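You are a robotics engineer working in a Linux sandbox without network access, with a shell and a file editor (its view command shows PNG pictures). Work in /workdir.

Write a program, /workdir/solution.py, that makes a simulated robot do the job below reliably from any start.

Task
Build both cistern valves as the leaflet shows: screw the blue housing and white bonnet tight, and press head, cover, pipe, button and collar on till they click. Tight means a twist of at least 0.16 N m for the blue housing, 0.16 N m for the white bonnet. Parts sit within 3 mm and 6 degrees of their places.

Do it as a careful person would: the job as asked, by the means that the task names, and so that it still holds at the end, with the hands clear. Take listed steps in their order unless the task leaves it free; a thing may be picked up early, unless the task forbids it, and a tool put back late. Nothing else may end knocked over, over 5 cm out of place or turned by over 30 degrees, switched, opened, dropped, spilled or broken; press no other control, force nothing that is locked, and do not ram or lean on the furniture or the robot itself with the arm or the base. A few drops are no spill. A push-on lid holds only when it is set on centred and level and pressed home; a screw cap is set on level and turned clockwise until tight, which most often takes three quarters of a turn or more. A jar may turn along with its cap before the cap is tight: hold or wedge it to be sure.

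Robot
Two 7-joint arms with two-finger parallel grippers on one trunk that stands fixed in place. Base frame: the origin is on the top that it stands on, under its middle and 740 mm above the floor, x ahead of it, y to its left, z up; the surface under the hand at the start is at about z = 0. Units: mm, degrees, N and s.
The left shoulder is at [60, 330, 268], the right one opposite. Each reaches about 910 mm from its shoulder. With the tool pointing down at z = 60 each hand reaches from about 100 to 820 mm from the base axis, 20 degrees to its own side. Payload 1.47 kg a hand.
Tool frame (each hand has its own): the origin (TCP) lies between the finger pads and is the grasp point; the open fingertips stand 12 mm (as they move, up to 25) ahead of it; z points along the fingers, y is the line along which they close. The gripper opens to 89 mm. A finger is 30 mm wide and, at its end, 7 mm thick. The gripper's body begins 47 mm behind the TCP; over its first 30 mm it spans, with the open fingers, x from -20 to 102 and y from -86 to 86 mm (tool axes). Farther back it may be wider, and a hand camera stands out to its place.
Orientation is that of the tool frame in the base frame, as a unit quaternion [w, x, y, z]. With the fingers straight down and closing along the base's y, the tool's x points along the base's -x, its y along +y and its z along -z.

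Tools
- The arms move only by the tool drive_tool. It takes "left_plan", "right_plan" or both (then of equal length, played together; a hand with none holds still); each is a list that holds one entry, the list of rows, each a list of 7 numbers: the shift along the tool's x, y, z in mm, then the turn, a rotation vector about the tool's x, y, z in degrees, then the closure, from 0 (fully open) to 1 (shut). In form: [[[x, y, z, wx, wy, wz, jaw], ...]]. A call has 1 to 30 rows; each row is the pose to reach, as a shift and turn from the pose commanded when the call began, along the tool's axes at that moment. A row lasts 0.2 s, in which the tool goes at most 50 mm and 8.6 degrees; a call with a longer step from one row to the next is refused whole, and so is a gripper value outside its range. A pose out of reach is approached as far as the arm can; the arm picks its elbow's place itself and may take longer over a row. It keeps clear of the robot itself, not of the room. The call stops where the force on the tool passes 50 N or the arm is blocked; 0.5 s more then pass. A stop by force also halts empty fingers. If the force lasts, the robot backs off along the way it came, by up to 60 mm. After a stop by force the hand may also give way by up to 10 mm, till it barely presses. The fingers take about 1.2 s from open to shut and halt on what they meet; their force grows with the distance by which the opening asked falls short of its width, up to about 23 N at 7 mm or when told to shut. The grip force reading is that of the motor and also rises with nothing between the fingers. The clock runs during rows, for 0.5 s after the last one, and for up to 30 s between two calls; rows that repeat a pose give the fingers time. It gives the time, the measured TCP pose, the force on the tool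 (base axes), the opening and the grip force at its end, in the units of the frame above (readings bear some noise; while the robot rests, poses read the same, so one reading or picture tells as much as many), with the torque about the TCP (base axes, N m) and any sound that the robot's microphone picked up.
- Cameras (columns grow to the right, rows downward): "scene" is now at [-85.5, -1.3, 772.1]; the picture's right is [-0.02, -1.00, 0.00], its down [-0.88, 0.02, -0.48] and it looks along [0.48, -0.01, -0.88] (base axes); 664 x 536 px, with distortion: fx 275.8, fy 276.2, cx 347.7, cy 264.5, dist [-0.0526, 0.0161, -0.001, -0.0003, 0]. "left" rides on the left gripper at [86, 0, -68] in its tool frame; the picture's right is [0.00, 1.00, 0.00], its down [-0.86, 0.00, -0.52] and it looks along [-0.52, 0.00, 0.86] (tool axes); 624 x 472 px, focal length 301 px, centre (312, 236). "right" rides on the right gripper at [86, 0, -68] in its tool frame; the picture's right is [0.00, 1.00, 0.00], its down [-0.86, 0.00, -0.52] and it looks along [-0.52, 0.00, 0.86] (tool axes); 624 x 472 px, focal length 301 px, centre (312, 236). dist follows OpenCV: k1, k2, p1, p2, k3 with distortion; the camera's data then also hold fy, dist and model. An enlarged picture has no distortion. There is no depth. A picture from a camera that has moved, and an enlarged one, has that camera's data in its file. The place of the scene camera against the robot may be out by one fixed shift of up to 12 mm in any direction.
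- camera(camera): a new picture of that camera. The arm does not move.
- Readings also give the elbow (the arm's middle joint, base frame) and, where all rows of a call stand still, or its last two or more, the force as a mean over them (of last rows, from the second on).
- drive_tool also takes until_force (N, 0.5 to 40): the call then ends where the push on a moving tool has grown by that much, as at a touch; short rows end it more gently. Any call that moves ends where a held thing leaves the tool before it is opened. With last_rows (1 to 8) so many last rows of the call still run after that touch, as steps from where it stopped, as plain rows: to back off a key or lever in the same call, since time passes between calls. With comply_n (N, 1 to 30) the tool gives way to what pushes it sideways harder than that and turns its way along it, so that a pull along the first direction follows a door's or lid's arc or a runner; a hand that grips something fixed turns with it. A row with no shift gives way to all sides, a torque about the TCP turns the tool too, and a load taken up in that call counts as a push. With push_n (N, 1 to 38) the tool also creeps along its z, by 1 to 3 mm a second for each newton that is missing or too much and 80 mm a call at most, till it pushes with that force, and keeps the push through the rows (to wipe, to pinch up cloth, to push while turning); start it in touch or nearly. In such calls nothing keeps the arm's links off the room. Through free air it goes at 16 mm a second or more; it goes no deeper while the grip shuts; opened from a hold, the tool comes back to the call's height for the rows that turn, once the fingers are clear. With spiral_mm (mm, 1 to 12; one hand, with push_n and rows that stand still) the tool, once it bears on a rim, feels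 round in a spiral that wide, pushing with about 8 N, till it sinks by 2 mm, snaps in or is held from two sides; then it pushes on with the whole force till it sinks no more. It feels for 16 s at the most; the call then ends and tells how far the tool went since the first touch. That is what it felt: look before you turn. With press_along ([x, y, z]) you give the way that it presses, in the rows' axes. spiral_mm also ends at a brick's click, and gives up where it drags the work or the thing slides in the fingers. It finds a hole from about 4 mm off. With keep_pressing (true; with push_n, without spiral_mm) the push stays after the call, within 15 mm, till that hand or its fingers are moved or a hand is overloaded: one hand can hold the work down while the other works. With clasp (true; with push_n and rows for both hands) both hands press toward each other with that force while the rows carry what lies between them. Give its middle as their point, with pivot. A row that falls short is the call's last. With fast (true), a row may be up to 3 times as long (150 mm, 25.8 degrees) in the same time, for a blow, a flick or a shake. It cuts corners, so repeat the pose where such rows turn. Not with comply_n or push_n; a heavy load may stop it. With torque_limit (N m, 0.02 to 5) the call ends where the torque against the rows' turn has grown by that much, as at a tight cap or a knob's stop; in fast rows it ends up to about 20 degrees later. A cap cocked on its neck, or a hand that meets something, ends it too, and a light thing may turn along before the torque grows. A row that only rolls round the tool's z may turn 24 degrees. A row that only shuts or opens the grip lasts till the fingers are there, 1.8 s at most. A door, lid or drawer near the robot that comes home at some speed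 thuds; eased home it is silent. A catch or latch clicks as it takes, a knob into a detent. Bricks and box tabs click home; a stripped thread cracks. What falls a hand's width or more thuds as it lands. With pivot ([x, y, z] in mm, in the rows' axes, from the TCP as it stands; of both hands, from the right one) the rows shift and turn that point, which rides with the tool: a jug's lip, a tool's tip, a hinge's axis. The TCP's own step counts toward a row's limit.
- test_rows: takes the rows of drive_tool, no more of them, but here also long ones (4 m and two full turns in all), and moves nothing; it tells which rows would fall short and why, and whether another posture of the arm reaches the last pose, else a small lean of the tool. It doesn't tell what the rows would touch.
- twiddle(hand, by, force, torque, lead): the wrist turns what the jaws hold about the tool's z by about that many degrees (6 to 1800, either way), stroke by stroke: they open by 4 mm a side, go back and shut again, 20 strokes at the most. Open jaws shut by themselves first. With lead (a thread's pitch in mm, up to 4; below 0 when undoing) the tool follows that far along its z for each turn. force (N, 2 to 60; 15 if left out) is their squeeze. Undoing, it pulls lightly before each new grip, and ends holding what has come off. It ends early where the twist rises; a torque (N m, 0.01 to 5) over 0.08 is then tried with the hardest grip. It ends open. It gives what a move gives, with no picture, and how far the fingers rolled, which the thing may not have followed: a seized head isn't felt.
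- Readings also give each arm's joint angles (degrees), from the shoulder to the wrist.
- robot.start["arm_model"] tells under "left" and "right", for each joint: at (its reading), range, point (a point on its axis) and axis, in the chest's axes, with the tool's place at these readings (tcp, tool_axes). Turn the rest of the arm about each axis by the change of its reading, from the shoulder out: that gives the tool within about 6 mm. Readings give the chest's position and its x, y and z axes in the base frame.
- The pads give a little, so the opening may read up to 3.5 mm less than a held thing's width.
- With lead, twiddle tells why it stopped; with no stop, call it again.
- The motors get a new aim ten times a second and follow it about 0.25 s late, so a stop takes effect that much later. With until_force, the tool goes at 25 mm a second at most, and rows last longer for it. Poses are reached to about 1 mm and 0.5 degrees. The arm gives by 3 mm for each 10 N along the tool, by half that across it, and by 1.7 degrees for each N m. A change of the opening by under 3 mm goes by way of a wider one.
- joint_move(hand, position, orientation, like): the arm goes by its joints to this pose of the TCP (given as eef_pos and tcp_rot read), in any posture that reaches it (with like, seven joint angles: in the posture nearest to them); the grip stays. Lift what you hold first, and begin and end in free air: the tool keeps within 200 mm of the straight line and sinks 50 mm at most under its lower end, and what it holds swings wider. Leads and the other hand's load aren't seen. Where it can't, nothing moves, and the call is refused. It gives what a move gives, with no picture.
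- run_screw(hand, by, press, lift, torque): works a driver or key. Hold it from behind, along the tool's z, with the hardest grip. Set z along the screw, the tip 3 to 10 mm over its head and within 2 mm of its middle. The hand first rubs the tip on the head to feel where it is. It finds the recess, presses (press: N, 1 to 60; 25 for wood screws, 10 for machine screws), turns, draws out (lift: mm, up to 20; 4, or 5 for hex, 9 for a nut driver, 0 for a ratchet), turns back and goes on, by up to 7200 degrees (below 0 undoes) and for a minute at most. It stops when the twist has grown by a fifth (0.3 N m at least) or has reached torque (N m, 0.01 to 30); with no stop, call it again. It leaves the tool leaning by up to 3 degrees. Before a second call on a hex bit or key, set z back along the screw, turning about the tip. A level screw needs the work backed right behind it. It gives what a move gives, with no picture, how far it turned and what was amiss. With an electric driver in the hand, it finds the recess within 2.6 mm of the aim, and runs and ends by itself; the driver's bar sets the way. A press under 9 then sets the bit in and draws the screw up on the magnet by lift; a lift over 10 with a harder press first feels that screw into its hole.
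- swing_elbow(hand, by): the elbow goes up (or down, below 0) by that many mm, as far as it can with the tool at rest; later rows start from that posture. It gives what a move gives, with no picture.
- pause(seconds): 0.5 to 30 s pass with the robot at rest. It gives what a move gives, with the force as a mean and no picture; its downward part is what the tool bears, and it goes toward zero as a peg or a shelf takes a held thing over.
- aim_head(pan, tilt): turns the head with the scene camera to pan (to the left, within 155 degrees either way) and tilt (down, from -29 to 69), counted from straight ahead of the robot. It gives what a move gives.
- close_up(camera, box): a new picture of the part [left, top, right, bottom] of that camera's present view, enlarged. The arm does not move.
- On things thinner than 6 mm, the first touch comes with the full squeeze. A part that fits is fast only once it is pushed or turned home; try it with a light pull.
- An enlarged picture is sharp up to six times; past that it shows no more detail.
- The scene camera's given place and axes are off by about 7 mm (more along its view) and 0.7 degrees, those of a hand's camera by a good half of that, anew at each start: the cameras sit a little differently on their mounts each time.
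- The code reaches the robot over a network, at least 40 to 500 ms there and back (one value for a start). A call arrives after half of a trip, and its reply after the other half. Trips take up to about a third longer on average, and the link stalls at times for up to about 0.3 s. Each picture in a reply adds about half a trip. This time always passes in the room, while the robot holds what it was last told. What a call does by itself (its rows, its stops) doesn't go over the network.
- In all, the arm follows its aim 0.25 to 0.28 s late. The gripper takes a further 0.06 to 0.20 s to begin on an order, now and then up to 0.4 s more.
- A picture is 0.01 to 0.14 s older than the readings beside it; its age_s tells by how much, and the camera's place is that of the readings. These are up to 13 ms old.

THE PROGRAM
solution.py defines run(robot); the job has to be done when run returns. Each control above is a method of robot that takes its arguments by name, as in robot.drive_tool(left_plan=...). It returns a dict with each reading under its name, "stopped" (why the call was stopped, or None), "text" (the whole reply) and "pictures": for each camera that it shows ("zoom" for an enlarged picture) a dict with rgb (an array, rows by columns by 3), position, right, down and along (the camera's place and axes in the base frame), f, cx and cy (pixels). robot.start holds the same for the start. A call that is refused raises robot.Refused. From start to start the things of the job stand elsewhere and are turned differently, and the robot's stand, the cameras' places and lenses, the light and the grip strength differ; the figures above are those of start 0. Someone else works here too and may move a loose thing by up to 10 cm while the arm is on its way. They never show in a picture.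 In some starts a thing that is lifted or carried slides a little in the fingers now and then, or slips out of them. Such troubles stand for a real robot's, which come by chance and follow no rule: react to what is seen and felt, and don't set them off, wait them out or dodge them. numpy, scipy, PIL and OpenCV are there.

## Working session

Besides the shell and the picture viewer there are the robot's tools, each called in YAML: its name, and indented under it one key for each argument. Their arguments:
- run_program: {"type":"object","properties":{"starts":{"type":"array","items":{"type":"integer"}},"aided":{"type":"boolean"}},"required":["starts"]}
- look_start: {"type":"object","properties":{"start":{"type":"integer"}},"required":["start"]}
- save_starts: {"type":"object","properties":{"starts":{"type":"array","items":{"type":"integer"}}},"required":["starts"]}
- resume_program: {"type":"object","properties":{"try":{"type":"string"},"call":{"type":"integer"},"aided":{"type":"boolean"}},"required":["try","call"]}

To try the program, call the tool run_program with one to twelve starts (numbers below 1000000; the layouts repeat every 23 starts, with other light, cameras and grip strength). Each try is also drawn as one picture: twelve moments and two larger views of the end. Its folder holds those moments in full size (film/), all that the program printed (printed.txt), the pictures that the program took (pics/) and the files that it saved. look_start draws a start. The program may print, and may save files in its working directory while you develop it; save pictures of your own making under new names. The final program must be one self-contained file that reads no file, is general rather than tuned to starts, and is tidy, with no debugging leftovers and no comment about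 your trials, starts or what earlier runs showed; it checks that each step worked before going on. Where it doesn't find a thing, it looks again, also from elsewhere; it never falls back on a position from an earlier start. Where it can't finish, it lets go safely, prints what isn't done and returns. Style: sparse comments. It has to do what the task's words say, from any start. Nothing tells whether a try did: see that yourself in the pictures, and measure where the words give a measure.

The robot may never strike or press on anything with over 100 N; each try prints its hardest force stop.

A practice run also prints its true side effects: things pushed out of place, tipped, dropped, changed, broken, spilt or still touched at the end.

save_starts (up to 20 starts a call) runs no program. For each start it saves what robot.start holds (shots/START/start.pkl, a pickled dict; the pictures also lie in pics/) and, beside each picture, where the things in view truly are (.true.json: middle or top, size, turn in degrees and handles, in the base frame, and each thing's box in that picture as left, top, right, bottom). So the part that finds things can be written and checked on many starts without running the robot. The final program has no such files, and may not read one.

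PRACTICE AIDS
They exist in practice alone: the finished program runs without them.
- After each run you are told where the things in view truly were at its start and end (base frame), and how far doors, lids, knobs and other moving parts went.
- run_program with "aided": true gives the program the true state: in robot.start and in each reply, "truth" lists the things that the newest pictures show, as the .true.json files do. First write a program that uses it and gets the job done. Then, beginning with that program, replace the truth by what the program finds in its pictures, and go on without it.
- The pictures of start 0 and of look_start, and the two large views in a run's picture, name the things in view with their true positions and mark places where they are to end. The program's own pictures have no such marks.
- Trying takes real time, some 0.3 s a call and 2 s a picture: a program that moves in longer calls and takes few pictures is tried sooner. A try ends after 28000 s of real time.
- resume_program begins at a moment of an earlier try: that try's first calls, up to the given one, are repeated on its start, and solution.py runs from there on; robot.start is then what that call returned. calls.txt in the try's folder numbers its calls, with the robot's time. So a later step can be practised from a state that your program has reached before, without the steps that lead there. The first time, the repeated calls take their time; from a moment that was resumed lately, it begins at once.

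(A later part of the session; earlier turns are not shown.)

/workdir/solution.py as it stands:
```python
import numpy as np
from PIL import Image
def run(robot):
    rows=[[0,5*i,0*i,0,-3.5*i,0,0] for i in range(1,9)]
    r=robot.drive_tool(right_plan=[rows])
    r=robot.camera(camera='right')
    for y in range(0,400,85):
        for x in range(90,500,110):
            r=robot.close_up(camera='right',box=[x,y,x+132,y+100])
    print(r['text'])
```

View /workdir/pics/leaflet.png

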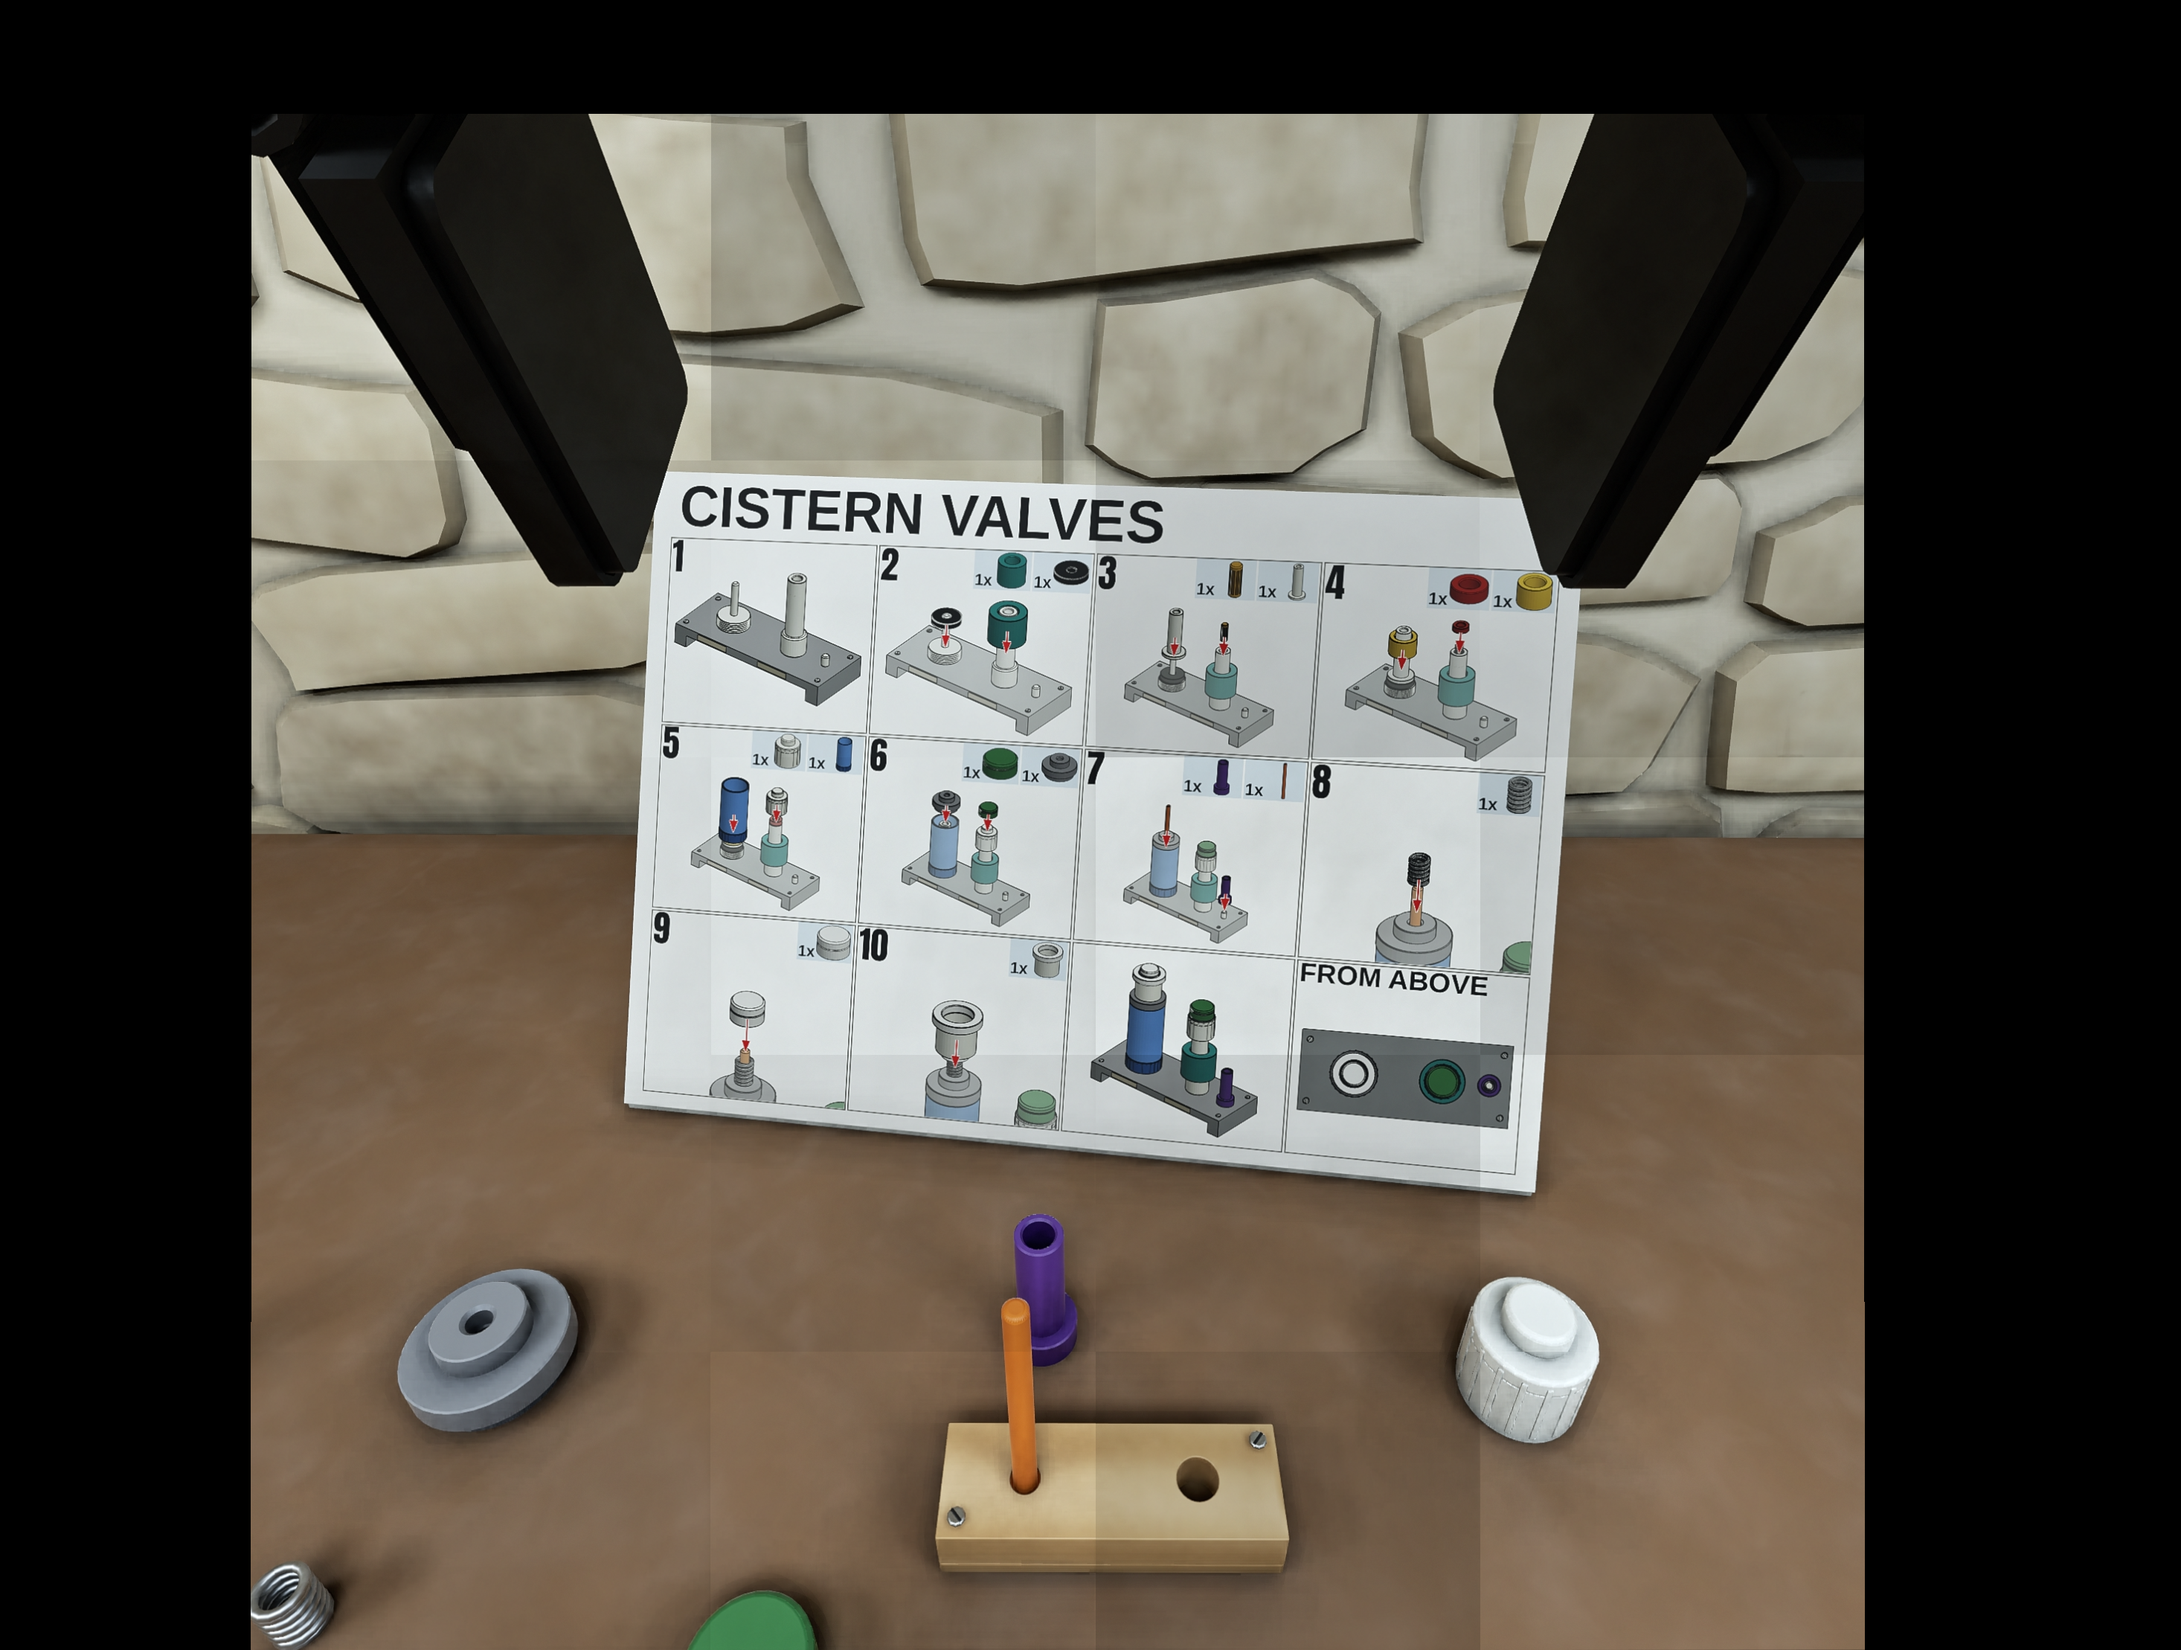

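```bash
cd /workdir; python3 - <<'E'
import cv2
im=cv2.imread('pics/leaflet.png')
s=2932/2212
c=im[int(540*s):int(1220*s),int(630*s):int(1610*s)]
cv2.imwrite('/tmp/a.png',cv2.resize(c,None,fx=1.6,fy=1.6,interpolation=cv2.INTER_CUBIC))
E
python3 - <<'E'
import json,collections
for i in range(20):
    t=json.load(open(f'/workdir/shots/{i}/pics/000_scene.true.json'))
    print(i,len(t['things']),' '.join(f"{x['name'].split()[-1][:4]}({x['centre'][0]:.0f},{x['centre'][1]:.0f})" for x in t['things']))
sz=collections.defaultdict(set)
for i in range(20):
  for c in ('scene','left','right'):
    for x in json.load(open(f'/workdir/shots/{i}/pics/000_{c}.true.json'))['things']:
        sz[x['name']].add((tuple(x['size']),x['tilt'],tuple(x['foot_top_z'])))
for k,v in sz.items(): print(k,v)
E
```

```text
0 16 seal(287,101) pist(448,224) floa(362,196) rod(420,-122) spri(388,100) floa(237,-253) stra(195,62) diap(186,-55) hous(190,275) head(470,79) butt(180,152) coll(397,336) bonn(464,-300) cove(371,-44) pipe(484,-124) leaf(668,-140)
1 15 seal(389,238) pist(402,491) rod(420,128) spri(520,60) floa(501,233) stra(203,170) diap(104,-74) hous(410,394) head(168,255) butt(291,603) coll(303,484) bonn(301,-24) cove(461,-26) pipe(318,-111) leaf(675,247)
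2 16 seal(157,-79) pist(308,449) floa(203,21) rod(420,-72) spri(475,312) floa(53,-144) stra(237,-211) diap(360,159) hous(433,36) head(351,297) butt(594,246) coll(123,192) bonn(465,-261) cove(315,-165) pipe(514,-20) leaf(654,-55)
3 15 seal(213,555) pist(354,360) floa(228,300) rod(320,28) spri(175,-94) floa(25,-136) stra(294,-241) diap(372,167) hous(8,171) head(108,189) coll(313,545) bonn(397,39) cove(264,-146) pipe(96,-62) leaf(570,52)
4 16 seal(67,122) pist(138,20) floa(366,104) rod(420,-72) spri(436,68) floa(169,-140) stra(379,-151) diap(448,214) hous(362,192) head(416,291) butt(512,-167) coll(410,410) bonn(369,11) cove(185,-325) pipe(225,47) leaf(692,-55)
5 16 seal(176,300) pist(379,456) floa(217,63) rod(420,-72) spri(182,155) floa(460,-239) stra(369,-267) diap(493,-59) hous(266,383) head(255,195) butt(424,288) coll(352,271) bonn(130,-116) cove(137,15) pipe(358,83) leaf(685,73)
6 15 seal(254,74) pist(345,118) floa(215,281) rod(420,-172) spri(169,-233) floa(208,-70) stra(382,-28) diap(424,-334) hous(360,212) head(114,174) butt(563,255) coll(201,155) bonn(451,-7) cove(296,-329) pipe(357,-127)
7 16 seal(367,67) pist(148,214) floa(401,140) rod(420,-122) spri(215,-145) floa(223,-235) stra(256,-379) diap(302,-300) hous(178,12) head(398,283) butt(303,374) coll(289,115) bonn(385,-287) cove(363,-78) pipe(516,-36) leaf(697,-48)
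8 16 seal(217,135) pist(436,135) floa(166,-64) rod(370,-222) spri(341,-359) floa(91,-200) stra(361,-62) diap(315,-418) hous(187,270) head(396,278) butt(112,161) coll(207,38) bonn(450,-137) cove(378,-497) pipe(459,-218) leaf(629,-98)
9 16 seal(353,339) pist(213,371) floa(366,532) rod(370,78) spri(183,289) floa(374,-107) stra(269,19) diap(165,245) hous(390,234) head(453,17) butt(263,602) coll(271,472) bonn(175,-174) cove(337,-238) pipe(174,54) leaf(629,123)
10 15 seal(323,309) pist(508,108) floa(137,140) rod(420,-172) spri(265,221) floa(204,-94) stra(411,36) diap(126,-165) hous(107,-62) head(416,237) butt(304,43) coll(201,22) bonn(297,-379) cove(441,-300) pipe(411,-70)
11 16 seal(482,235) pist(246,96) floa(306,307) rod(420,-122) spri(402,70) floa(172,-387) stra(456,-276) diap(280,-214) hous(404,-5) head(332,139) butt(189,262) coll(166,86) bonn(196,-221) cove(338,-274) pipe(383,-84) leaf(647,-81)
12 15 seal(204,330) pist(382,50) floa(76,195) rod(420,-22) spri(291,212) floa(191,-297) stra(272,-100) diap(440,49) hous(403,193) head(335,327) butt(416,323) coll(239,478) bonn(410,-205) cove(321,-129) pipe(160,-36)
13 16 seal(481,261) pist(405,284) floa(169,381) rod(420,128) spri(173,281) floa(473,127) stra(306,-26) diap(264,-36) hous(531,549) head(338,425) butt(295,520) coll(427,443) bonn(90,-145) cove(376,201) pipe(163,36) leaf(651,126)
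14 16 seal(368,127) pist(218,175) floa(296,206) rod(370,-122) spri(256,-260) floa(137,-137) stra(205,-201) diap(427,-42) hous(328,3) head(206,318) butt(289,326) coll(-5,103) bonn(104,-230) cove(388,-302) pipe(313,-78) leaf(612,62)
15 15 seal(88,201) pist(203,376) rod(370,78) spri(453,496) floa(279,-91) stra(129,-41) diap(349,169) hous(248,467) head(321,285) butt(339,436) coll(470,380) bonn(88,-118) cove(101,120) pipe(406,-189) leaf(605,71)
16 16 seal(403,110) pist(204,-67) floa(322,211) rod(420,-172) spri(519,-86) floa(357,-504) stra(365,25) diap(517,-37) hous(487,169) head(191,77) butt(200,1) coll(207,203) bonn(222,-204) cove(219,-297) pipe(303,-276) leaf(668,23)
17 16 seal(345,481) pist(318,342) floa(180,357) rod(420,-72) spri(536,197) floa(393,20) stra(506,104) diap(239,-325) hous(322,176) head(105,111) butt(431,182) coll(468,272) bonn(430,-268) cove(139,-185) pipe(231,-145) leaf(682,-80)
18 16 seal(203,199) pist(281,411) floa(382,67) rod(420,-72) spri(317,273) floa(211,-216) stra(462,42) diap(303,-233) hous(368,178) head(132,65) butt(531,1) coll(460,276) bonn(469,-235) cove(177,-45) pipe(334,-174) leaf(683,48)
19 15 seal(138,0) pist(390,-37) floa(206,198) rod(420,-172) spri(260,-267) floa(399,-338) stra(165,-167) diap(357,-458) hous(379,122) head(235,79) butt(486,10) coll(273,285) bonn(121,-226) cove(223,-101) leaf(664,-120)
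black flush seal {((43.0, 43.0, 9.0), 0, (0.0, 9.0))}
white piston {((42.0, 42.0, 87.0), 0, (0.0, 87.0))}
yellow float {((43.0, 43.0, 30.0), 0, (0.0, 30.0))}
orange push rod {((8.0, 8.0, 106.0), 0, (6.0, 112.0))}
button spring {((16.0, 16.0, 22.0), 0, (0.0, 22.0))}
teal float {((54.0, 54.0, 45.0), 0, (0.0, 45.0))}
brass strainer {((12.0, 12.0, 34.0), 0, (0.0, 34.0))}
red diaphragm {((25.0, 25.0, 9.0), 0, (0.0, 9.0))}
blue housing {((57.0, 57.0, 118.0), 0, (0.0, 118.0))}
grey valve head {((57.0, 57.0, 30.0), 0, (0.0, 30.0))}
chrome push button {((30.0, 30.0, 18.0), 0, (0.0, 18.0))}
button collar {((52.0, 52.0, 42.0), 0, (0.0, 42.0))}
white bonnet {((42.0, 42.0, 46.0), 0, (0.0, 46.0))}
green cover {((38.0, 38.0, 18.0), 0, (0.0, 18.0))}
purple refill pipe {((27.0, 27.0, 60.0), 0, (0.0, 60.0))}
leaflet {((420.0, 193.0, 265.0), 0, (0.0, 265.0))}
```

View /tmp/a.png

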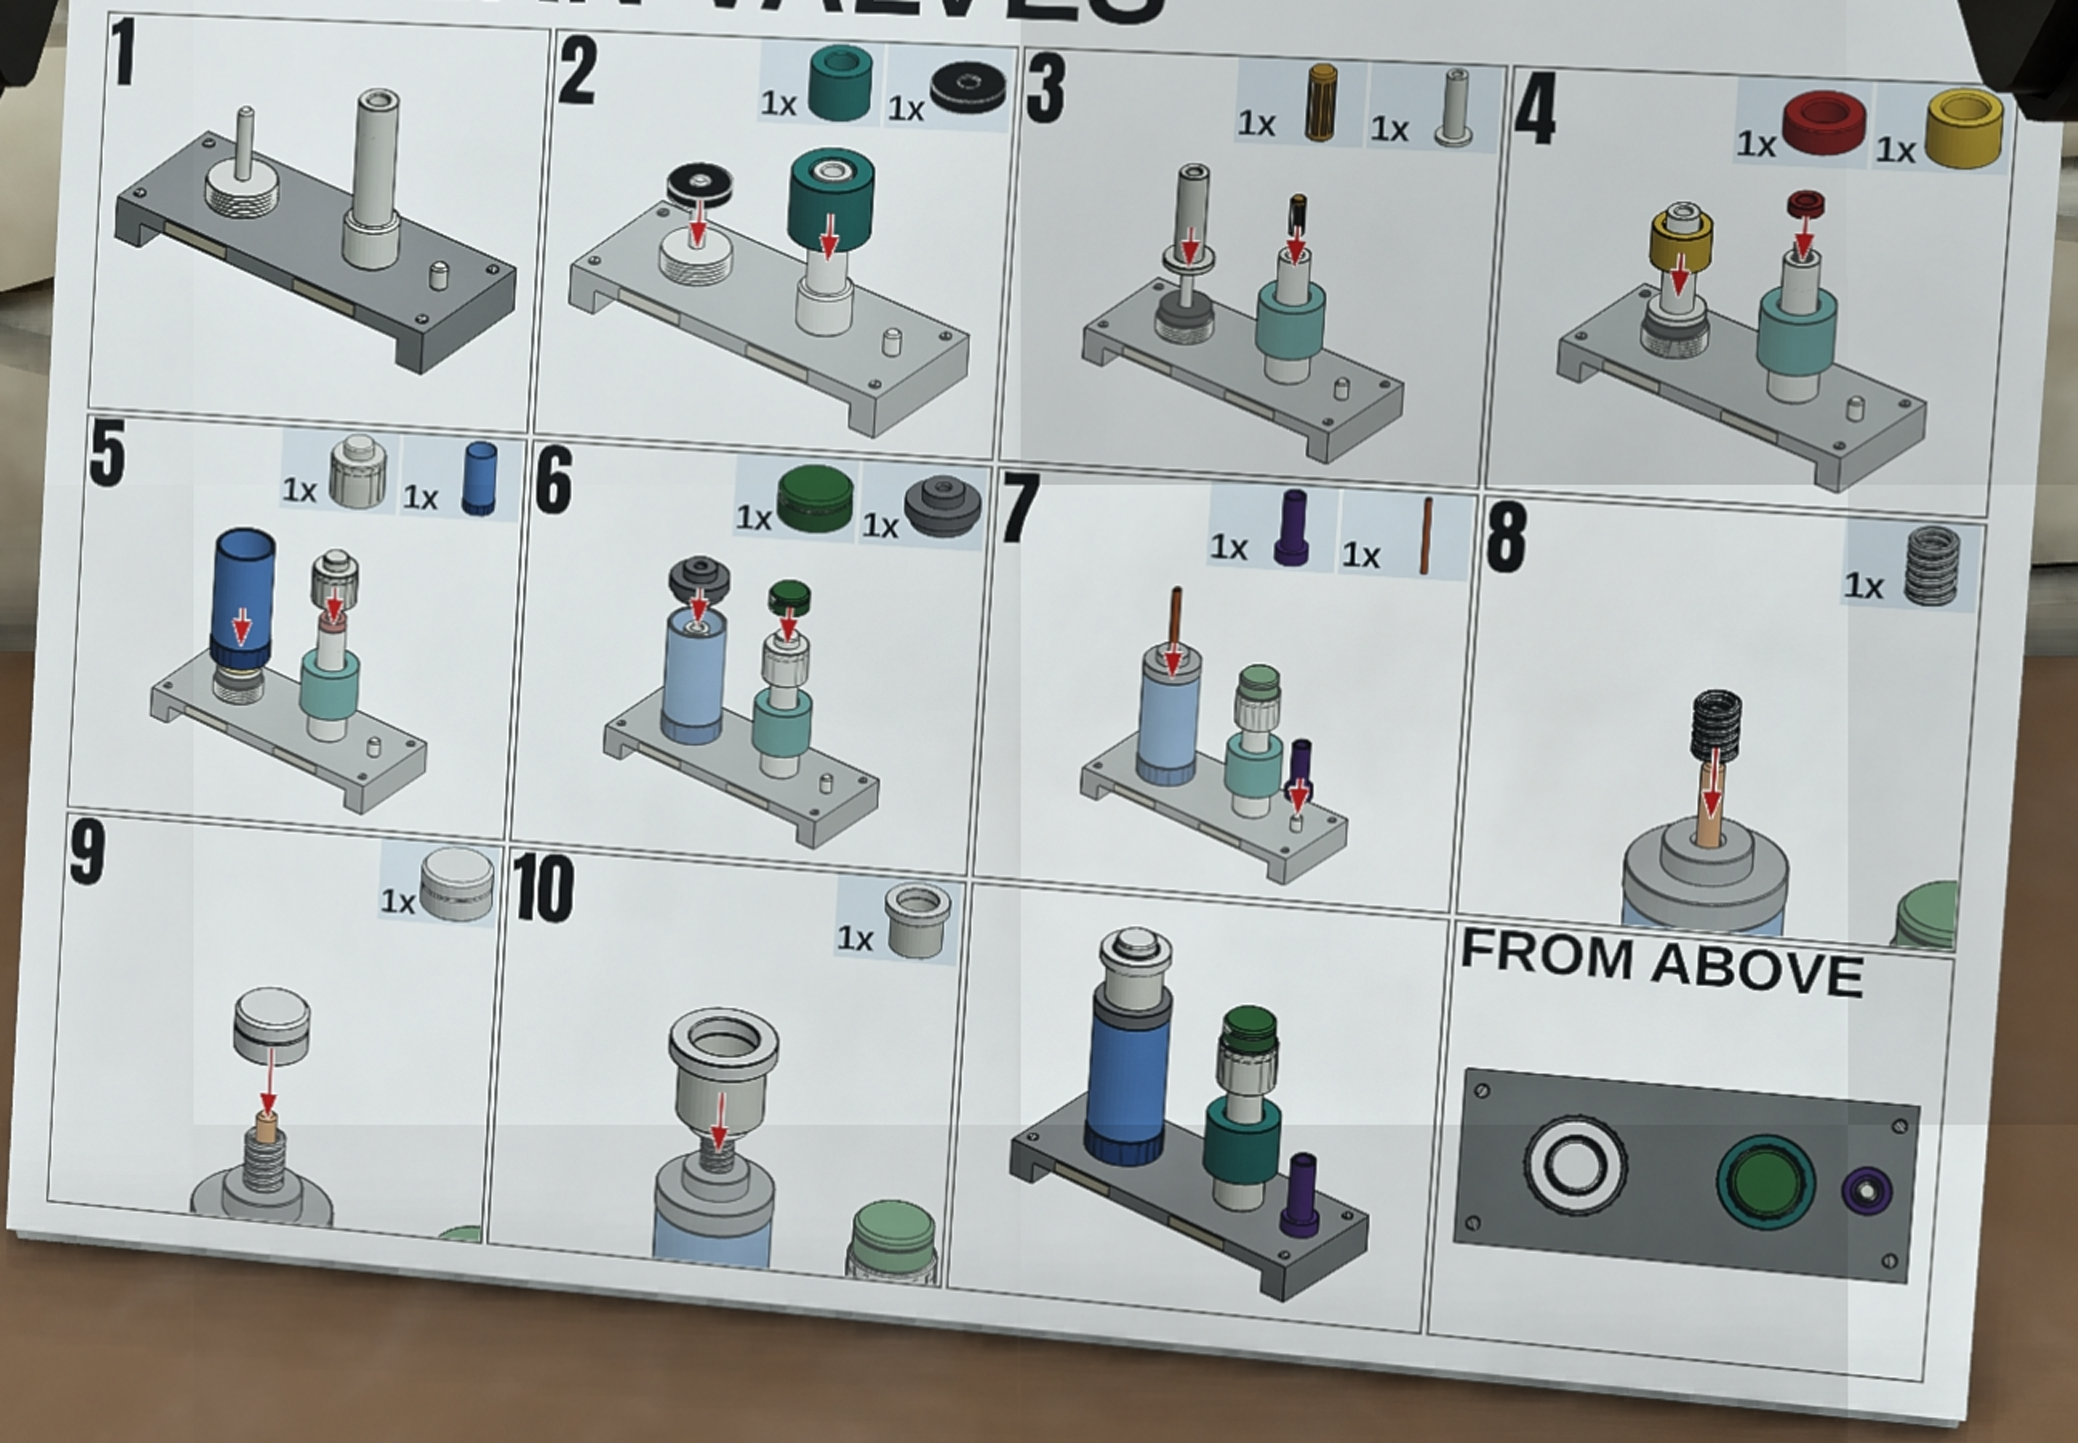

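```bash
mkdir -p /workdir/dev; cd /workdir/dev; cat > base0.py <<'E'
import numpy as np, pickle, time
from scipy.spatial.transform import Rotation as Rot
def yawR(yaw, tilt=0):
    return Rot.from_euler('z',yaw,degrees=True).as_matrix()@np.diag([-1.,1,-1])@Rot.from_euler('y',tilt,degrees=True).as_matrix()
class Bot:
    def __init__(s,robot):
        s.robot=robot; s.r=robot.start; s.jaw={'left':0,'right':0}; s.log=[]
    def call(s,name,**k):
        r=getattr(s.robot,name)(**k)
        if 'left_eef_pos' in r: s.r=r
        return r
    def pose(s,h):
        q=s.r[h+'_tcp_rot']
        return np.array(s.r[h+'_eef_pos']),Rot.from_quat(q[1:]+q[:1]).as_matrix()
    def rows(s,h,p,R,jaw=None,step=40,astep=8):
        p0,R0=s.pose(h)
        d=R0.T@(np.array(p,float)-p0); w=Rot.from_matrix(R0.T@R).as_rotvec(degrees=True)
        n=int(max(1,np.ceil(np.linalg.norm(d)/step),np.ceil(np.linalg.norm(w)/astep)))
        if jaw is not None: s.jaw[h]=jaw
        return [[*(d*i/n).tolist(),*(w*i/n).tolist(),s.jaw[h]] for i in range(1,n+1)]
    def go(s,h,p,R,jaw=None,step=40,**k):
        rows=s.rows(h,p,R,jaw,step)
        while len(rows)>30:
            s.call('drive_tool',**{h+'_plan':[rows[:30]]},**k); rows=s.rows(h,p,R,jaw,step)
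        r=s.call('drive_tool',**{h+'_plan':[rows]},**k)
        if r['stopped']: print('STOPPED',r['stopped'])
        return r
    def shot(s,h,tag,box=None):
        if box is None: r=s.robot.camera(camera=h); pic=r['pictures'][h]
        else: r=s.robot.close_up(camera=h,box=[int(round(b)) for b in box]); pic=r['pictures']['zoom']
        s.log.append(dict(tag=tag,hand=h,pic=pic,read={k:v for k,v in s.r.items() if k not in('pictures','arm_model')},truth=r.get('truth')))
        return pic
    def save(s): pickle.dump(s.log,open('log.pkl','wb'))
def proj(pic,P):
    d=np.asarray(P,float)-pic['position']; z=d@pic['along']
    return np.stack([pic['cx']+pic['f']*(d@pic['right'])/z,pic['cy']+pic['f']*(d@pic['down'])/z],-1)
def look_pose(P,yaw,dist,tilt=0):
    R=yawR(yaw,tilt); al=R@np.array([-0.5175,0,0.8557])
    return np.array(P,float)-al*dist-R@np.array([86,0,-68.]),R
E
cat > e1.py <<'E'
def run(robot):
    b=Bot(robot); t0=time.time()
    T={t['name']:t for t in robot.start['truth']} if isinstance(robot.start['truth'],list) else robot.start['truth']
    print(robot.start['truth'])
    b.go('right',[300,-400,330],yawR(0))
    F=np.array([285,-40,70.])
    for yaw,dist,tilt in [(0,330,0),(0,300,20),(0,300,-25),(-45,300,0),(-90,300,0),(-135,300,0),(-180,300,0),(-90,300,-30)]:
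        p,R=look_pose(F,yaw,dist,tilt)
        print(robot.test_rows(left_plan=[b.rows('left',p,R,step=200)])['text'])
        b.go('left',p,R); print(yaw,p,b.pose('left')[0],b.r['left_joint angles'],[ (k,v) for k,v in b.r.items() if 'allow' in k])
        pic=b.shot('left',f'fix{yaw}_{tilt}')
        u,v=proj(pic,F)
        b.shot('left',f'fixz{yaw}_{tilt}',[u-156,v-118,u+156,v+118])
    print(time.time()-t0)
    b.save()
E
cat base0.py e1.py > ../solution.py
```

```text
(no output)
```

run_program:
  starts: [0]
  aided: true

```text
start 0: the program ran to its end; ended at 18 s after 33 calls; force stops 0; side effects: none; picture: runs/004_start0/film.png
truly, at the start (base frame, mm): black flush seal middle [287.0, 101.0, 5.0], turned -165.0 degrees; white piston middle [448.0, 224.0, 44.0], turned 44.0 degrees; yellow float middle [362.0, 196.0, 15.0], turned 129.0 degrees; orange push rod middle [420.0, -122.0, 59.0], turned -90.0 degrees; button spring middle [388.0, 100.0, 11.0], turned 39.0 degrees; teal float middle [237.0, -253.0, 23.0], turned -106.0 degrees; brass strainer middle [195.0, 62.0, 17.0], turned -61.0 degrees; red diaphragm middle [186.0, -55.0, 5.0], turned 80.0 degrees; blue housing middle [190.0, 275.0, 59.0], turned 133.0 degrees; grey valve head middle [470.0, 79.0, 15.0], turned -44.0 degrees; chrome push button middle [180.0, 152.0, 9.0], turned 107.0 degrees; button collar middle [397.0, 336.0, 21.0], turned 152.0 degrees; white bonnet middle [464.0, -300.0, 23.0], turned 153.0 degrees; green cover middle [371.0, -44.0, 9.0], turned 176.0 degrees; purple refill pipe middle [484.0, -124.0, 30.0], turned 32.0 degrees; leaflet middle [668.0, -140.0, 133.0], turned -97.0 degrees
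truly, at the end (base frame, mm): black flush seal middle [287.0, 101.0, 5.0], turned -165.0 degrees; yellow float middle [362.0, 196.0, 15.0], turned 129.0 degrees; orange push rod middle [420.0, -122.0, 59.0], turned -90.0 degrees; button spring middle [388.0, 100.0, 11.0], turned 39.0 degrees; teal float middle [237.0, -253.0, 23.0], turned -106.0 degrees; brass strainer middle [195.0, 62.0, 17.0], turned -61.0 degrees; red diaphragm middle [186.0, -55.0, 5.0], turned 80.0 degrees; blue housing middle [190.0, 275.0, 59.0], turned 133.0 degrees; grey valve head middle [470.0, 79.0, 15.0], turned -44.0 degrees; chrome push button middle [180.0, 152.0, 9.0], turned 107.0 degrees; button collar middle [397.0, 336.0, 21.0], turned 152.0 degrees; white bonnet middle [464.0, -300.0, 23.0], turned 153.0 degrees; green cover middle [371.0, -44.0, 9.0], turned 176.0 degrees; purple refill pipe middle [484.0, -124.0, 30.0], turned 32.0 degrees
}, {'name': 'green cover', 'centre': [371.0, -44.0, 9.0], 'size': [38.0, 38.0, 18.0], 'yaw': 176.0, 'tilt': 0, 'foot_top_z': [0.0, 18.0]}, {'name': 'purple refill pipe', 'centre': [484.0, -124.0, 30.0], 'size': [27.0, 27.0, 60.0], 'yaw': 32.0, 'tilt': 0, 'foot_top_z': [0.0, 60.0]}, {'name': 'leaflet', 'centre': [668.0, -140.0, 133.0], 'size': [420.0, 193.0, 265.0], 'yaw': -97.0, 'tilt': 0, 'foot_top_z': [0.0, 265.0]}]
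every row is in reach
0 [200.225 -40.    284.381] [199.1 -39.  285. ] [62.9, -16.2, 5.7, 124.1, 1.6, 72.1, -112.0] [("left joints allow a turn about the tool's z of", [70.0, -330.0])]
every row is in reach
0 [284.46890726 -40.         271.01428939] [285.1 -41.  269.6] [56.4, 1.5, -6.0, 107.8, 15.5, 83.9, -133.4] [("left joints allow a turn about the tool's z of", [40.0, -300.0])]
every row is in reach
0 [142.48589357 -40.         211.76302787] [143.  -40.9 214. ] [64.3, -18.4, 24.5, 139.5, -20.9, 58.1, -80.5] [("left joints allow a turn about the tool's z of", [100.0, -300.0])]
every row is in reach
-45 [236.0328554   8.9671446 258.71     ] [236.3   9.1 256.5] [70.6, -21.1, -8.4, 132.9, -2.9, 68.2, -161.7] [("left joints allow a turn about the tool's z of", [20.0, -360.0])]
every row is in reach
-90 [285.    29.25 258.71] [285.   29.9 258.6] [138.0, -56.6, -59.9, 127.1, -46.1, 90.4, -175.3] [("left joints allow a turn about the tool's z of", [20.0, -360.0])]
left hand would fall short: row 3, 4, 5, 6 (row 3: joint 1, 7 at its end (1 is at the shoulder); short by 4.0 mm and 3.0 degrees; another posture of the arm reaches the last pose)
-135 [333.9671446   8.9671446 258.71     ] [305.5  20.7 258.8] [175.2, -103.1, -42.1, 119.1, -77.1, 137.7, -175.5] [("left joints allow a turn about the tool's z of", [0.0, -360.0])]
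left hand would fall short: row 1, 2, 3, 4, 5, 6, 7, 8, 9 (row 1: joint 1, 7 at its end (1 is at the shoulder); short by 10.0 mm and 8.0 degrees; another posture of the arm reaches the last pose)
-180 [354.25 -40.   258.71] [304.5  21.3 258.9] [175.1, -103.0, -42.2, 119.2, -77.0, 137.7, -175.3] [("left joints allow a turn about the tool's z of", [0.0, -360.0])]
left hand would fall short: row 4, 5 (row 4: joint 2, 7 at its end (1 is at the shoulder); short by 7.0 mm and 2.0 degrees; another posture of the arm reaches the last pose)
-90 [285.         114.32725921 198.80265395] [290.2  89.2 214.9] [134.4, -116.1, -51.6, 148.9, -73.9, 109.8, -175.4] [("left joints allow a turn about the tool's z of", [0.0, -360.0])]
16.748815774917603
```

```bash
cd /workdir; ls runs/004_start0; cat > dev/mont.py <<'E'
import sys,pickle,numpy as np,cv2
def mont(ims,cols,out='/tmp/m.png',scale=1,labels=None):
    h=max(i.shape[0] for i in ims); w=max(i.shape[1] for i in ims)
    rows=(len(ims)+cols-1)//cols
    M=np.zeros((rows*h,cols*w,3),np.uint8)
    for k,i in enumerate(ims):
        i=np.ascontiguousarray(i).copy()
        if labels: cv2.putText(i,str(labels[k]),(4,16),0,0.55,(255,0,255),1)
        M[k//cols*h:k//cols*h+i.shape[0],k%cols*w:k%cols*w+i.shape[1]]=i
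    if scale!=1: M=cv2.resize(M,None,fx=scale,fy=scale,interpolation=cv2.INTER_AREA if scale<1 else cv2.INTER_CUBIC)
    cv2.imwrite(out,M[...,::-1])
if __name__=='__main__':
    L=pickle.load(open(sys.argv[1],'rb'))
    pat=sys.argv[2] if len(sys.argv)>2 else ''
    import re
    L=[l for l in L if 'pic' in l and re.search(pat,l['tag'])]
    mont([l['pic']['rgb'] for l in L],int(sys.argv[3]) if len(sys.argv)>3 else 3,labels=[l['tag'] for l in L],scale=float(sys.argv[4]) if len(sys.argv)>4 else 1)
E
python3 dev/mont.py runs/004_start0/log.pkl 'fixz(0|-45|-90)' 3
```

```text
calls.txt
film
film.png
log.pkl
pics
printed.txt
solution.py
```

View /tmp/m.png

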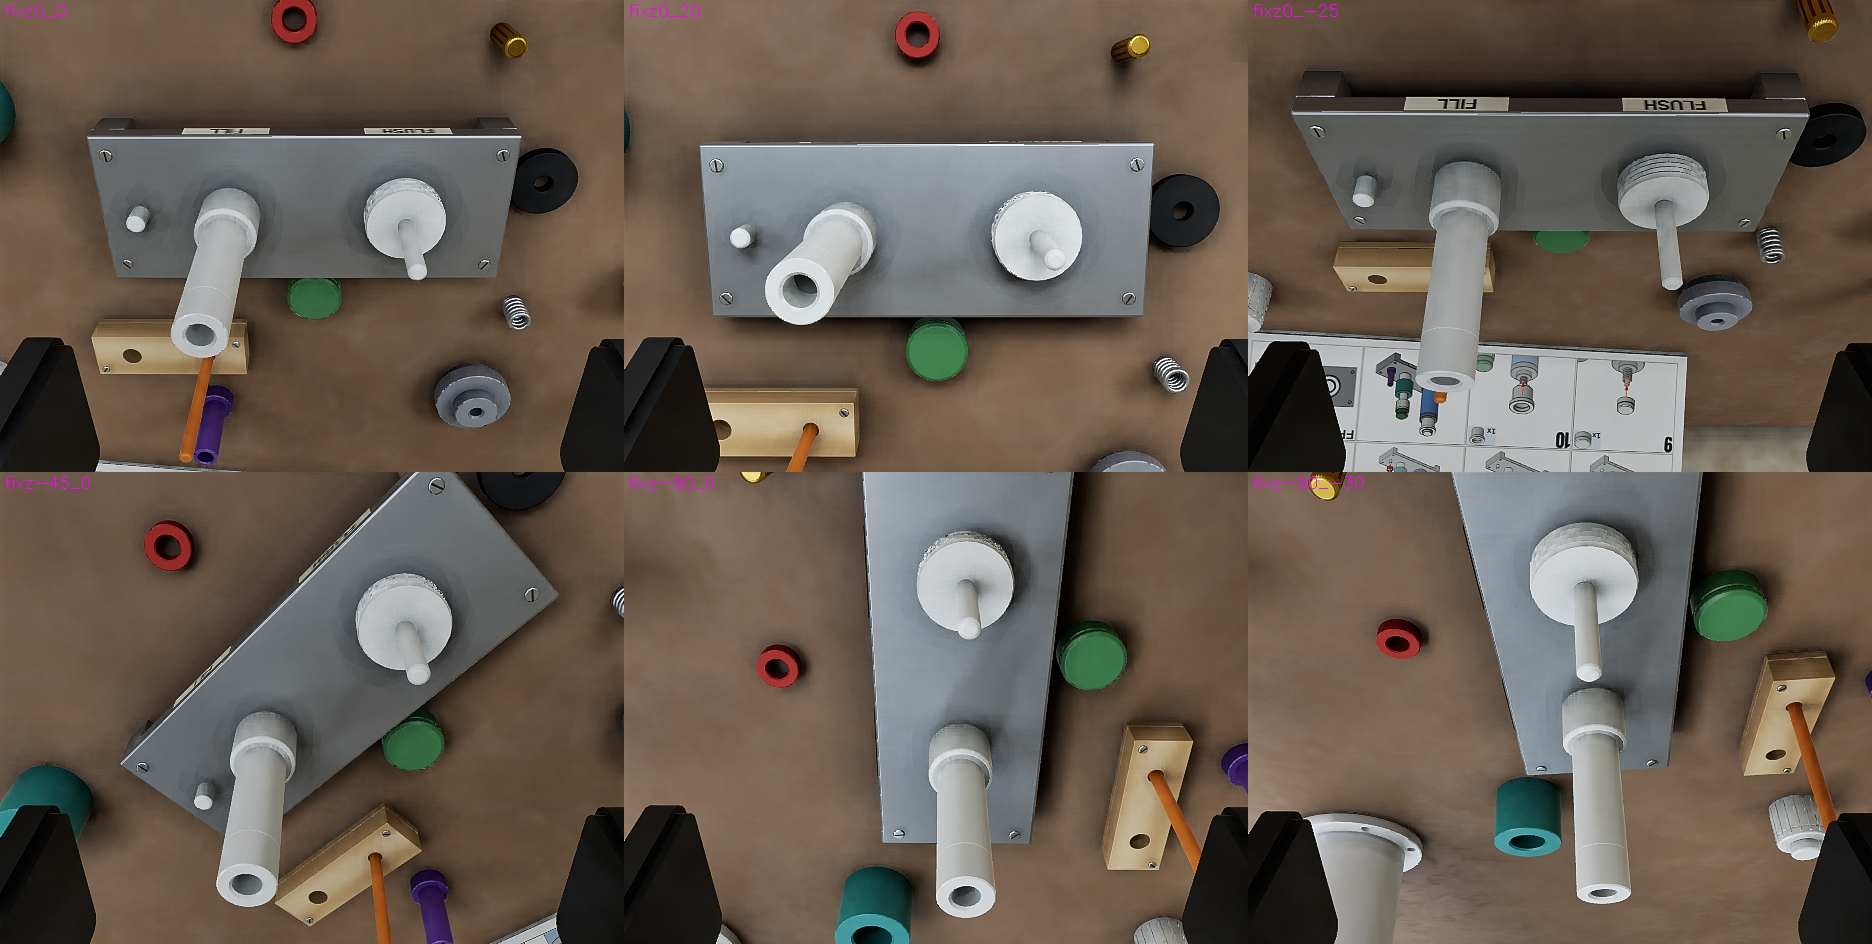

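```bash
cd /workdir/dev; cat > e2.py <<'E'
def run(robot):
    b=Bot(robot); t0=time.time()
    T={t['name']:t for t in robot.start['truth']}
    T.pop('leaflet')
    T['fill']=dict(centre=[283,-70,100],size=[40,40,130]); T['flush']=dict(centre=[283,30,70],size=[50,50,80]); T['nip']=dict(centre=[283,-120,40],size=[40,40,30])
    F=np.array([300,0,20.])
    for h,sg in (('left',1),('right',-1)):
      o='left' if h=='right' else 'right'
      b.go(o,[330,-sg*430,380],yawR(0))
      for yaw,dist,tilt,dy in [(0,400,0,100),(0,400,-28,50),(0,380,25,100),(45,400,0,0),(90,400,0,150),(90,450,-28,250),(135,400,0,0),(180,400,0,50),(225,400,0,0),(270,400,0,0),(270,470,-30,0)]:
        if h=='right' and yaw in (45,135,225): continue
        p,R=look_pose(F+[0,sg*dy,0],sg*yaw,dist,tilt)
        b.go(h,p,R); print(yaw,p.round(),b.pose(h)[0],b.r[h+'_joint angles'])
        tag=f'{h[0]}{yaw}_{tilt}'
        pic=b.shot(h,'full '+tag)
        for n,t in T.items():
            c=np.array(t['centre'],float); u,v=proj(pic,c); d=(c-pic['position'])@pic['along']
            hh=max(39.4,0.6*np.hypot(t['size'][0],t['size'][2])*301/d); w=hh*624/472
            if w<u<624-w and hh<v<472-hh and (v<300 or 200<u<420):
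                b.shot(h,n+' '+tag,[u-w,v-hh,u+w,v+hh])
        u,v=proj(pic,[283,-40,60])
        b.shot(h,'fix '+tag,np.clip([u-156,v-118,u+156,v+118],0,[624,472,624,472]))
      for yaw in (180,90,0): b.go(h,[330,sg*200,380],yawR(sg*yaw))
    print(time.time()-t0,len(b.log))
    b.save()
E
cat base0.py e2.py > ../solution.py
```

```text
(no output)
```

run_program:
  starts: [0]
  aided: true

```text
start 0: the program ran to its end; ended at 111 s after 329 calls; force stops 0; side effects: none; picture: runs/005_start0/film.png
truly, at the start (base frame, mm): black flush seal middle [287.0, 101.0, 5.0], turned -165.0 degrees; white piston middle [448.0, 224.0, 44.0], turned 44.0 degrees; yellow float middle [362.0, 196.0, 15.0], turned 129.0 degrees; orange push rod middle [420.0, -122.0, 59.0], turned -90.0 degrees; button spring middle [388.0, 100.0, 11.0], turned 39.0 degrees; teal float middle [237.0, -253.0, 23.0], turned -106.0 degrees; brass strainer middle [195.0, 62.0, 17.0], turned -61.0 degrees; red diaphragm middle [186.0, -55.0, 5.0], turned 80.0 degrees; blue housing middle [190.0, 275.0, 59.0], turned 133.0 degrees; grey valve head middle [470.0, 79.0, 15.0], turned -44.0 degrees; chrome push button middle [180.0, 152.0, 9.0], turned 107.0 degrees; button collar middle [397.0, 336.0, 21.0], turned 152.0 degrees; white bonnet middle [464.0, -300.0, 23.0], turned 153.0 degrees; green cover middle [371.0, -44.0, 9.0], turned 176.0 degrees; purple refill pipe middle [484.0, -124.0, 30.0], turned 32.0 degrees; leaflet middle [668.0, -140.0, 133.0], turned -97.0 degrees
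truly, at the end (base frame, mm): black flush seal middle [287.0, 101.0, 5.0], turned -165.0 degrees; white piston middle [448.0, 224.0, 44.0], turned 44.0 degrees; yellow float middle [362.0, 196.0, 15.0], turned 129.0 degrees; orange push rod middle [420.0, -122.0, 59.0], turned -90.0 degrees; button spring middle [388.0, 100.0, 11.0], turned 39.0 degrees; teal float middle [237.0, -253.0, 23.0], turned -106.0 degrees; brass strainer middle [195.0, 62.0, 17.0], turned -61.0 degrees; red diaphragm middle [186.0, -55.0, 5.0], turned 80.0 degrees; blue housing middle [190.0, 275.0, 59.0], turned 133.0 degrees; grey valve head middle [470.0, 79.0, 15.0], turned -44.0 degrees; chrome push button middle [180.0, 152.0, 9.0], turned 107.0 degrees; button collar middle [397.0, 336.0, 21.0], turned 152.0 degrees; white bonnet middle [464.0, -300.0, 23.0], turned 153.0 degrees; green cover middle [371.0, -44.0, 9.0], turned 176.0 degrees; purple refill pipe middle [484.0, -124.0, 30.0], turned 32.0 degrees; leaflet middle [668.0, -140.0, 133.0], turned -97.0 degrees
0 [179. 100. 294.] [178.4 101.3 292.2] [58.7, -44.7, 2.8, 143.2, 1.9, 81.5, -119.6]
0 [ 64.  50. 205.] [ 65.3  48.8 206.2] [62.0, -43.4, 42.7, 152.5, -0.4, 65.1, -84.5]
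0 [308. 100. 300.] [307.7  98.3 300.2] [54.0, -10.8, -19.1, 115.5, 11.1, 95.4, -145.3]
45 [214. -86. 294.] [215.8 -84.1 293.1] [59.9, -7.3, 8.9, 114.1, 1.4, 72.9, -66.9]
90 [300.  29. 294.] [299.8  29.1 295.4] [48.1, -18.2, 2.8, 124.2, 1.1, 74.0, -39.3]
90 [300. -29. 231.] [298.1 -29.  231.3] [53.2, 13.2, 11.9, 99.7, -14.8, 93.3, -22.5]
135 [386. -86. 294.] [386.8 -84.9 294.2] [46.5, 9.8, 5.7, 94.1, -0.8, 76.3, 7.5]
180 [421.  50. 294.] [420.9  50.2 293.1] [38.8, -4.5, -1.1, 111.3, 0.1, 73.0, 37.7]
225 [386.  86. 294.] [386.8  85.8 294.6] [34.8, -13.8, 1.8, 120.4, 0.4, 73.3, 81.0]
270 [300. 121. 294.] [300.4 120.6 293.2] [31.4, -31.7, 7.6, 135.0, 4.1, 76.7, 127.1]
270 [300. 303. 231.] [297.3 302.8 232.8] [21.9, -54.8, -34.9, 156.6, 2.1, 72.9, 89.4]
0 [ 179. -100.  294.] [ 181.8 -101.5  296.5] [59.2, -44.3, 1.9, 142.3, 1.4, 82.0, -119.6]
0 [ 64. -50. 205.] [ 63.8 -47.5 206.8] [62.9, -42.7, 41.8, 152.3, -0.8, 64.9, -84.3]
0 [ 308. -100.  300.] [ 307.5 -101.4  297.7] [53.1, -11.3, -18.5, 116.3, 10.7, 94.9, -145.3]
90 [300. -29. 294.] [300.7 -30.  295.4] [43.6, -18.3, 6.5, 124.3, 2.4, 74.0, -41.0]
90 [300.  29. 231.] [300.7  29.4 230.4] [48.9, 13.6, 16.2, 99.5, -15.2, 93.3, -21.5]
180 [421. -50. 294.] [421.4 -50.6 293. ] [34.6, -3.7, 3.0, 110.2, 0.2, 74.2, 37.4]
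270 [ 300. -121.  294.] [ 300.1 -120.   293.1] [26.9, -32.7, 11.3, 135.4, 6.0, 76.4, 125.3]
270 [ 300. -303.  231.] [ 299.2 -304.9  231.8] [18.2, -52.0, -32.4, 156.2, 5.2, 72.9, 85.3]
197.1697325706482 302
```

```bash
cd /workdir; ls -la runs/005*; df -h .
```

```text
total 263020
drwxr-xr-x 4 agent agent      4096 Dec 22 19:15 .
drwxr-xr-x 6 agent agent      4096 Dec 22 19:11 ..
-rw-r--r-- 1 agent agent      6465 Jan  1  1970 calls.txt
drwxr-xr-x 2 agent agent      4096 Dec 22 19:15 film
-rw-r--r-- 1 agent agent   1471477 Jan  1  1970 film.png
-rw-r--r-- 1 agent agent 267801283 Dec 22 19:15 log.pkl
drwxr-xr-x 2 agent agent     20480 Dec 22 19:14 pics
-rw-r--r-- 1 agent agent      1654 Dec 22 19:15 printed.txt
-rw-r--r-- 1 agent agent      3515 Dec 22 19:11 solution.py
Filesystem      Size  Used Avail Use% Mounted on
/dev/vda        252G  1.8G   80G   3% /
```

```bash
cd /workdir; python3 - <<'E'
import sys; sys.path.insert(0,'dev')
from mont import *
L=pickle.load(open('runs/005_start0/log.pkl','rb'))
import collections
D=collections.defaultdict(list)
for l in L: D[l['tag'].rsplit(' ',1)[0]].append(l)
print({k:len(v) for k,v in D.items()})
ims=[];lab=[]
for k,v in D.items():
    if k in('full','fix'): continue
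    v=sorted(v,key=lambda l: -( (l['pic']['along']*1+ (312-l['pic']['cx'])/l['pic']['f']*l['pic']['right']+(236-l['pic']['cy'])/l['pic']['f']*l['pic']['down'])[2]/np.linalg.norm([1,(312-l['pic']['cx'])/l['pic']['f'],(236-l['pic']['cy'])/l['pic']['f']])))
    for l in (v[0],v[-1]): ims.append(l['pic']['rgb'][:,76:548]); lab.append(l['tag'])
mont(ims[:12],4,'/tmp/m1.png',labels=lab[:12]); mont(ims[12:24],4,'/tmp/m2.png',labels=lab[12:24]); mont(ims[24:],4,'/tmp/m3.png',labels=lab[24:])
E
```

```text
{'full': 19, 'black flush seal': 17, 'white piston': 12, 'yellow float': 17, 'button spring': 16, 'brass strainer': 18, 'red diaphragm': 18, 'blue housing': 7, 'grey valve head': 15, 'chrome push button': 17, 'button collar': 9, 'green cover': 18, 'fill': 17, 'flush': 18, 'nip': 17, 'fix': 19, 'orange push rod': 15, 'white bonnet': 8, 'purple refill pipe': 13, 'teal float': 12}
```

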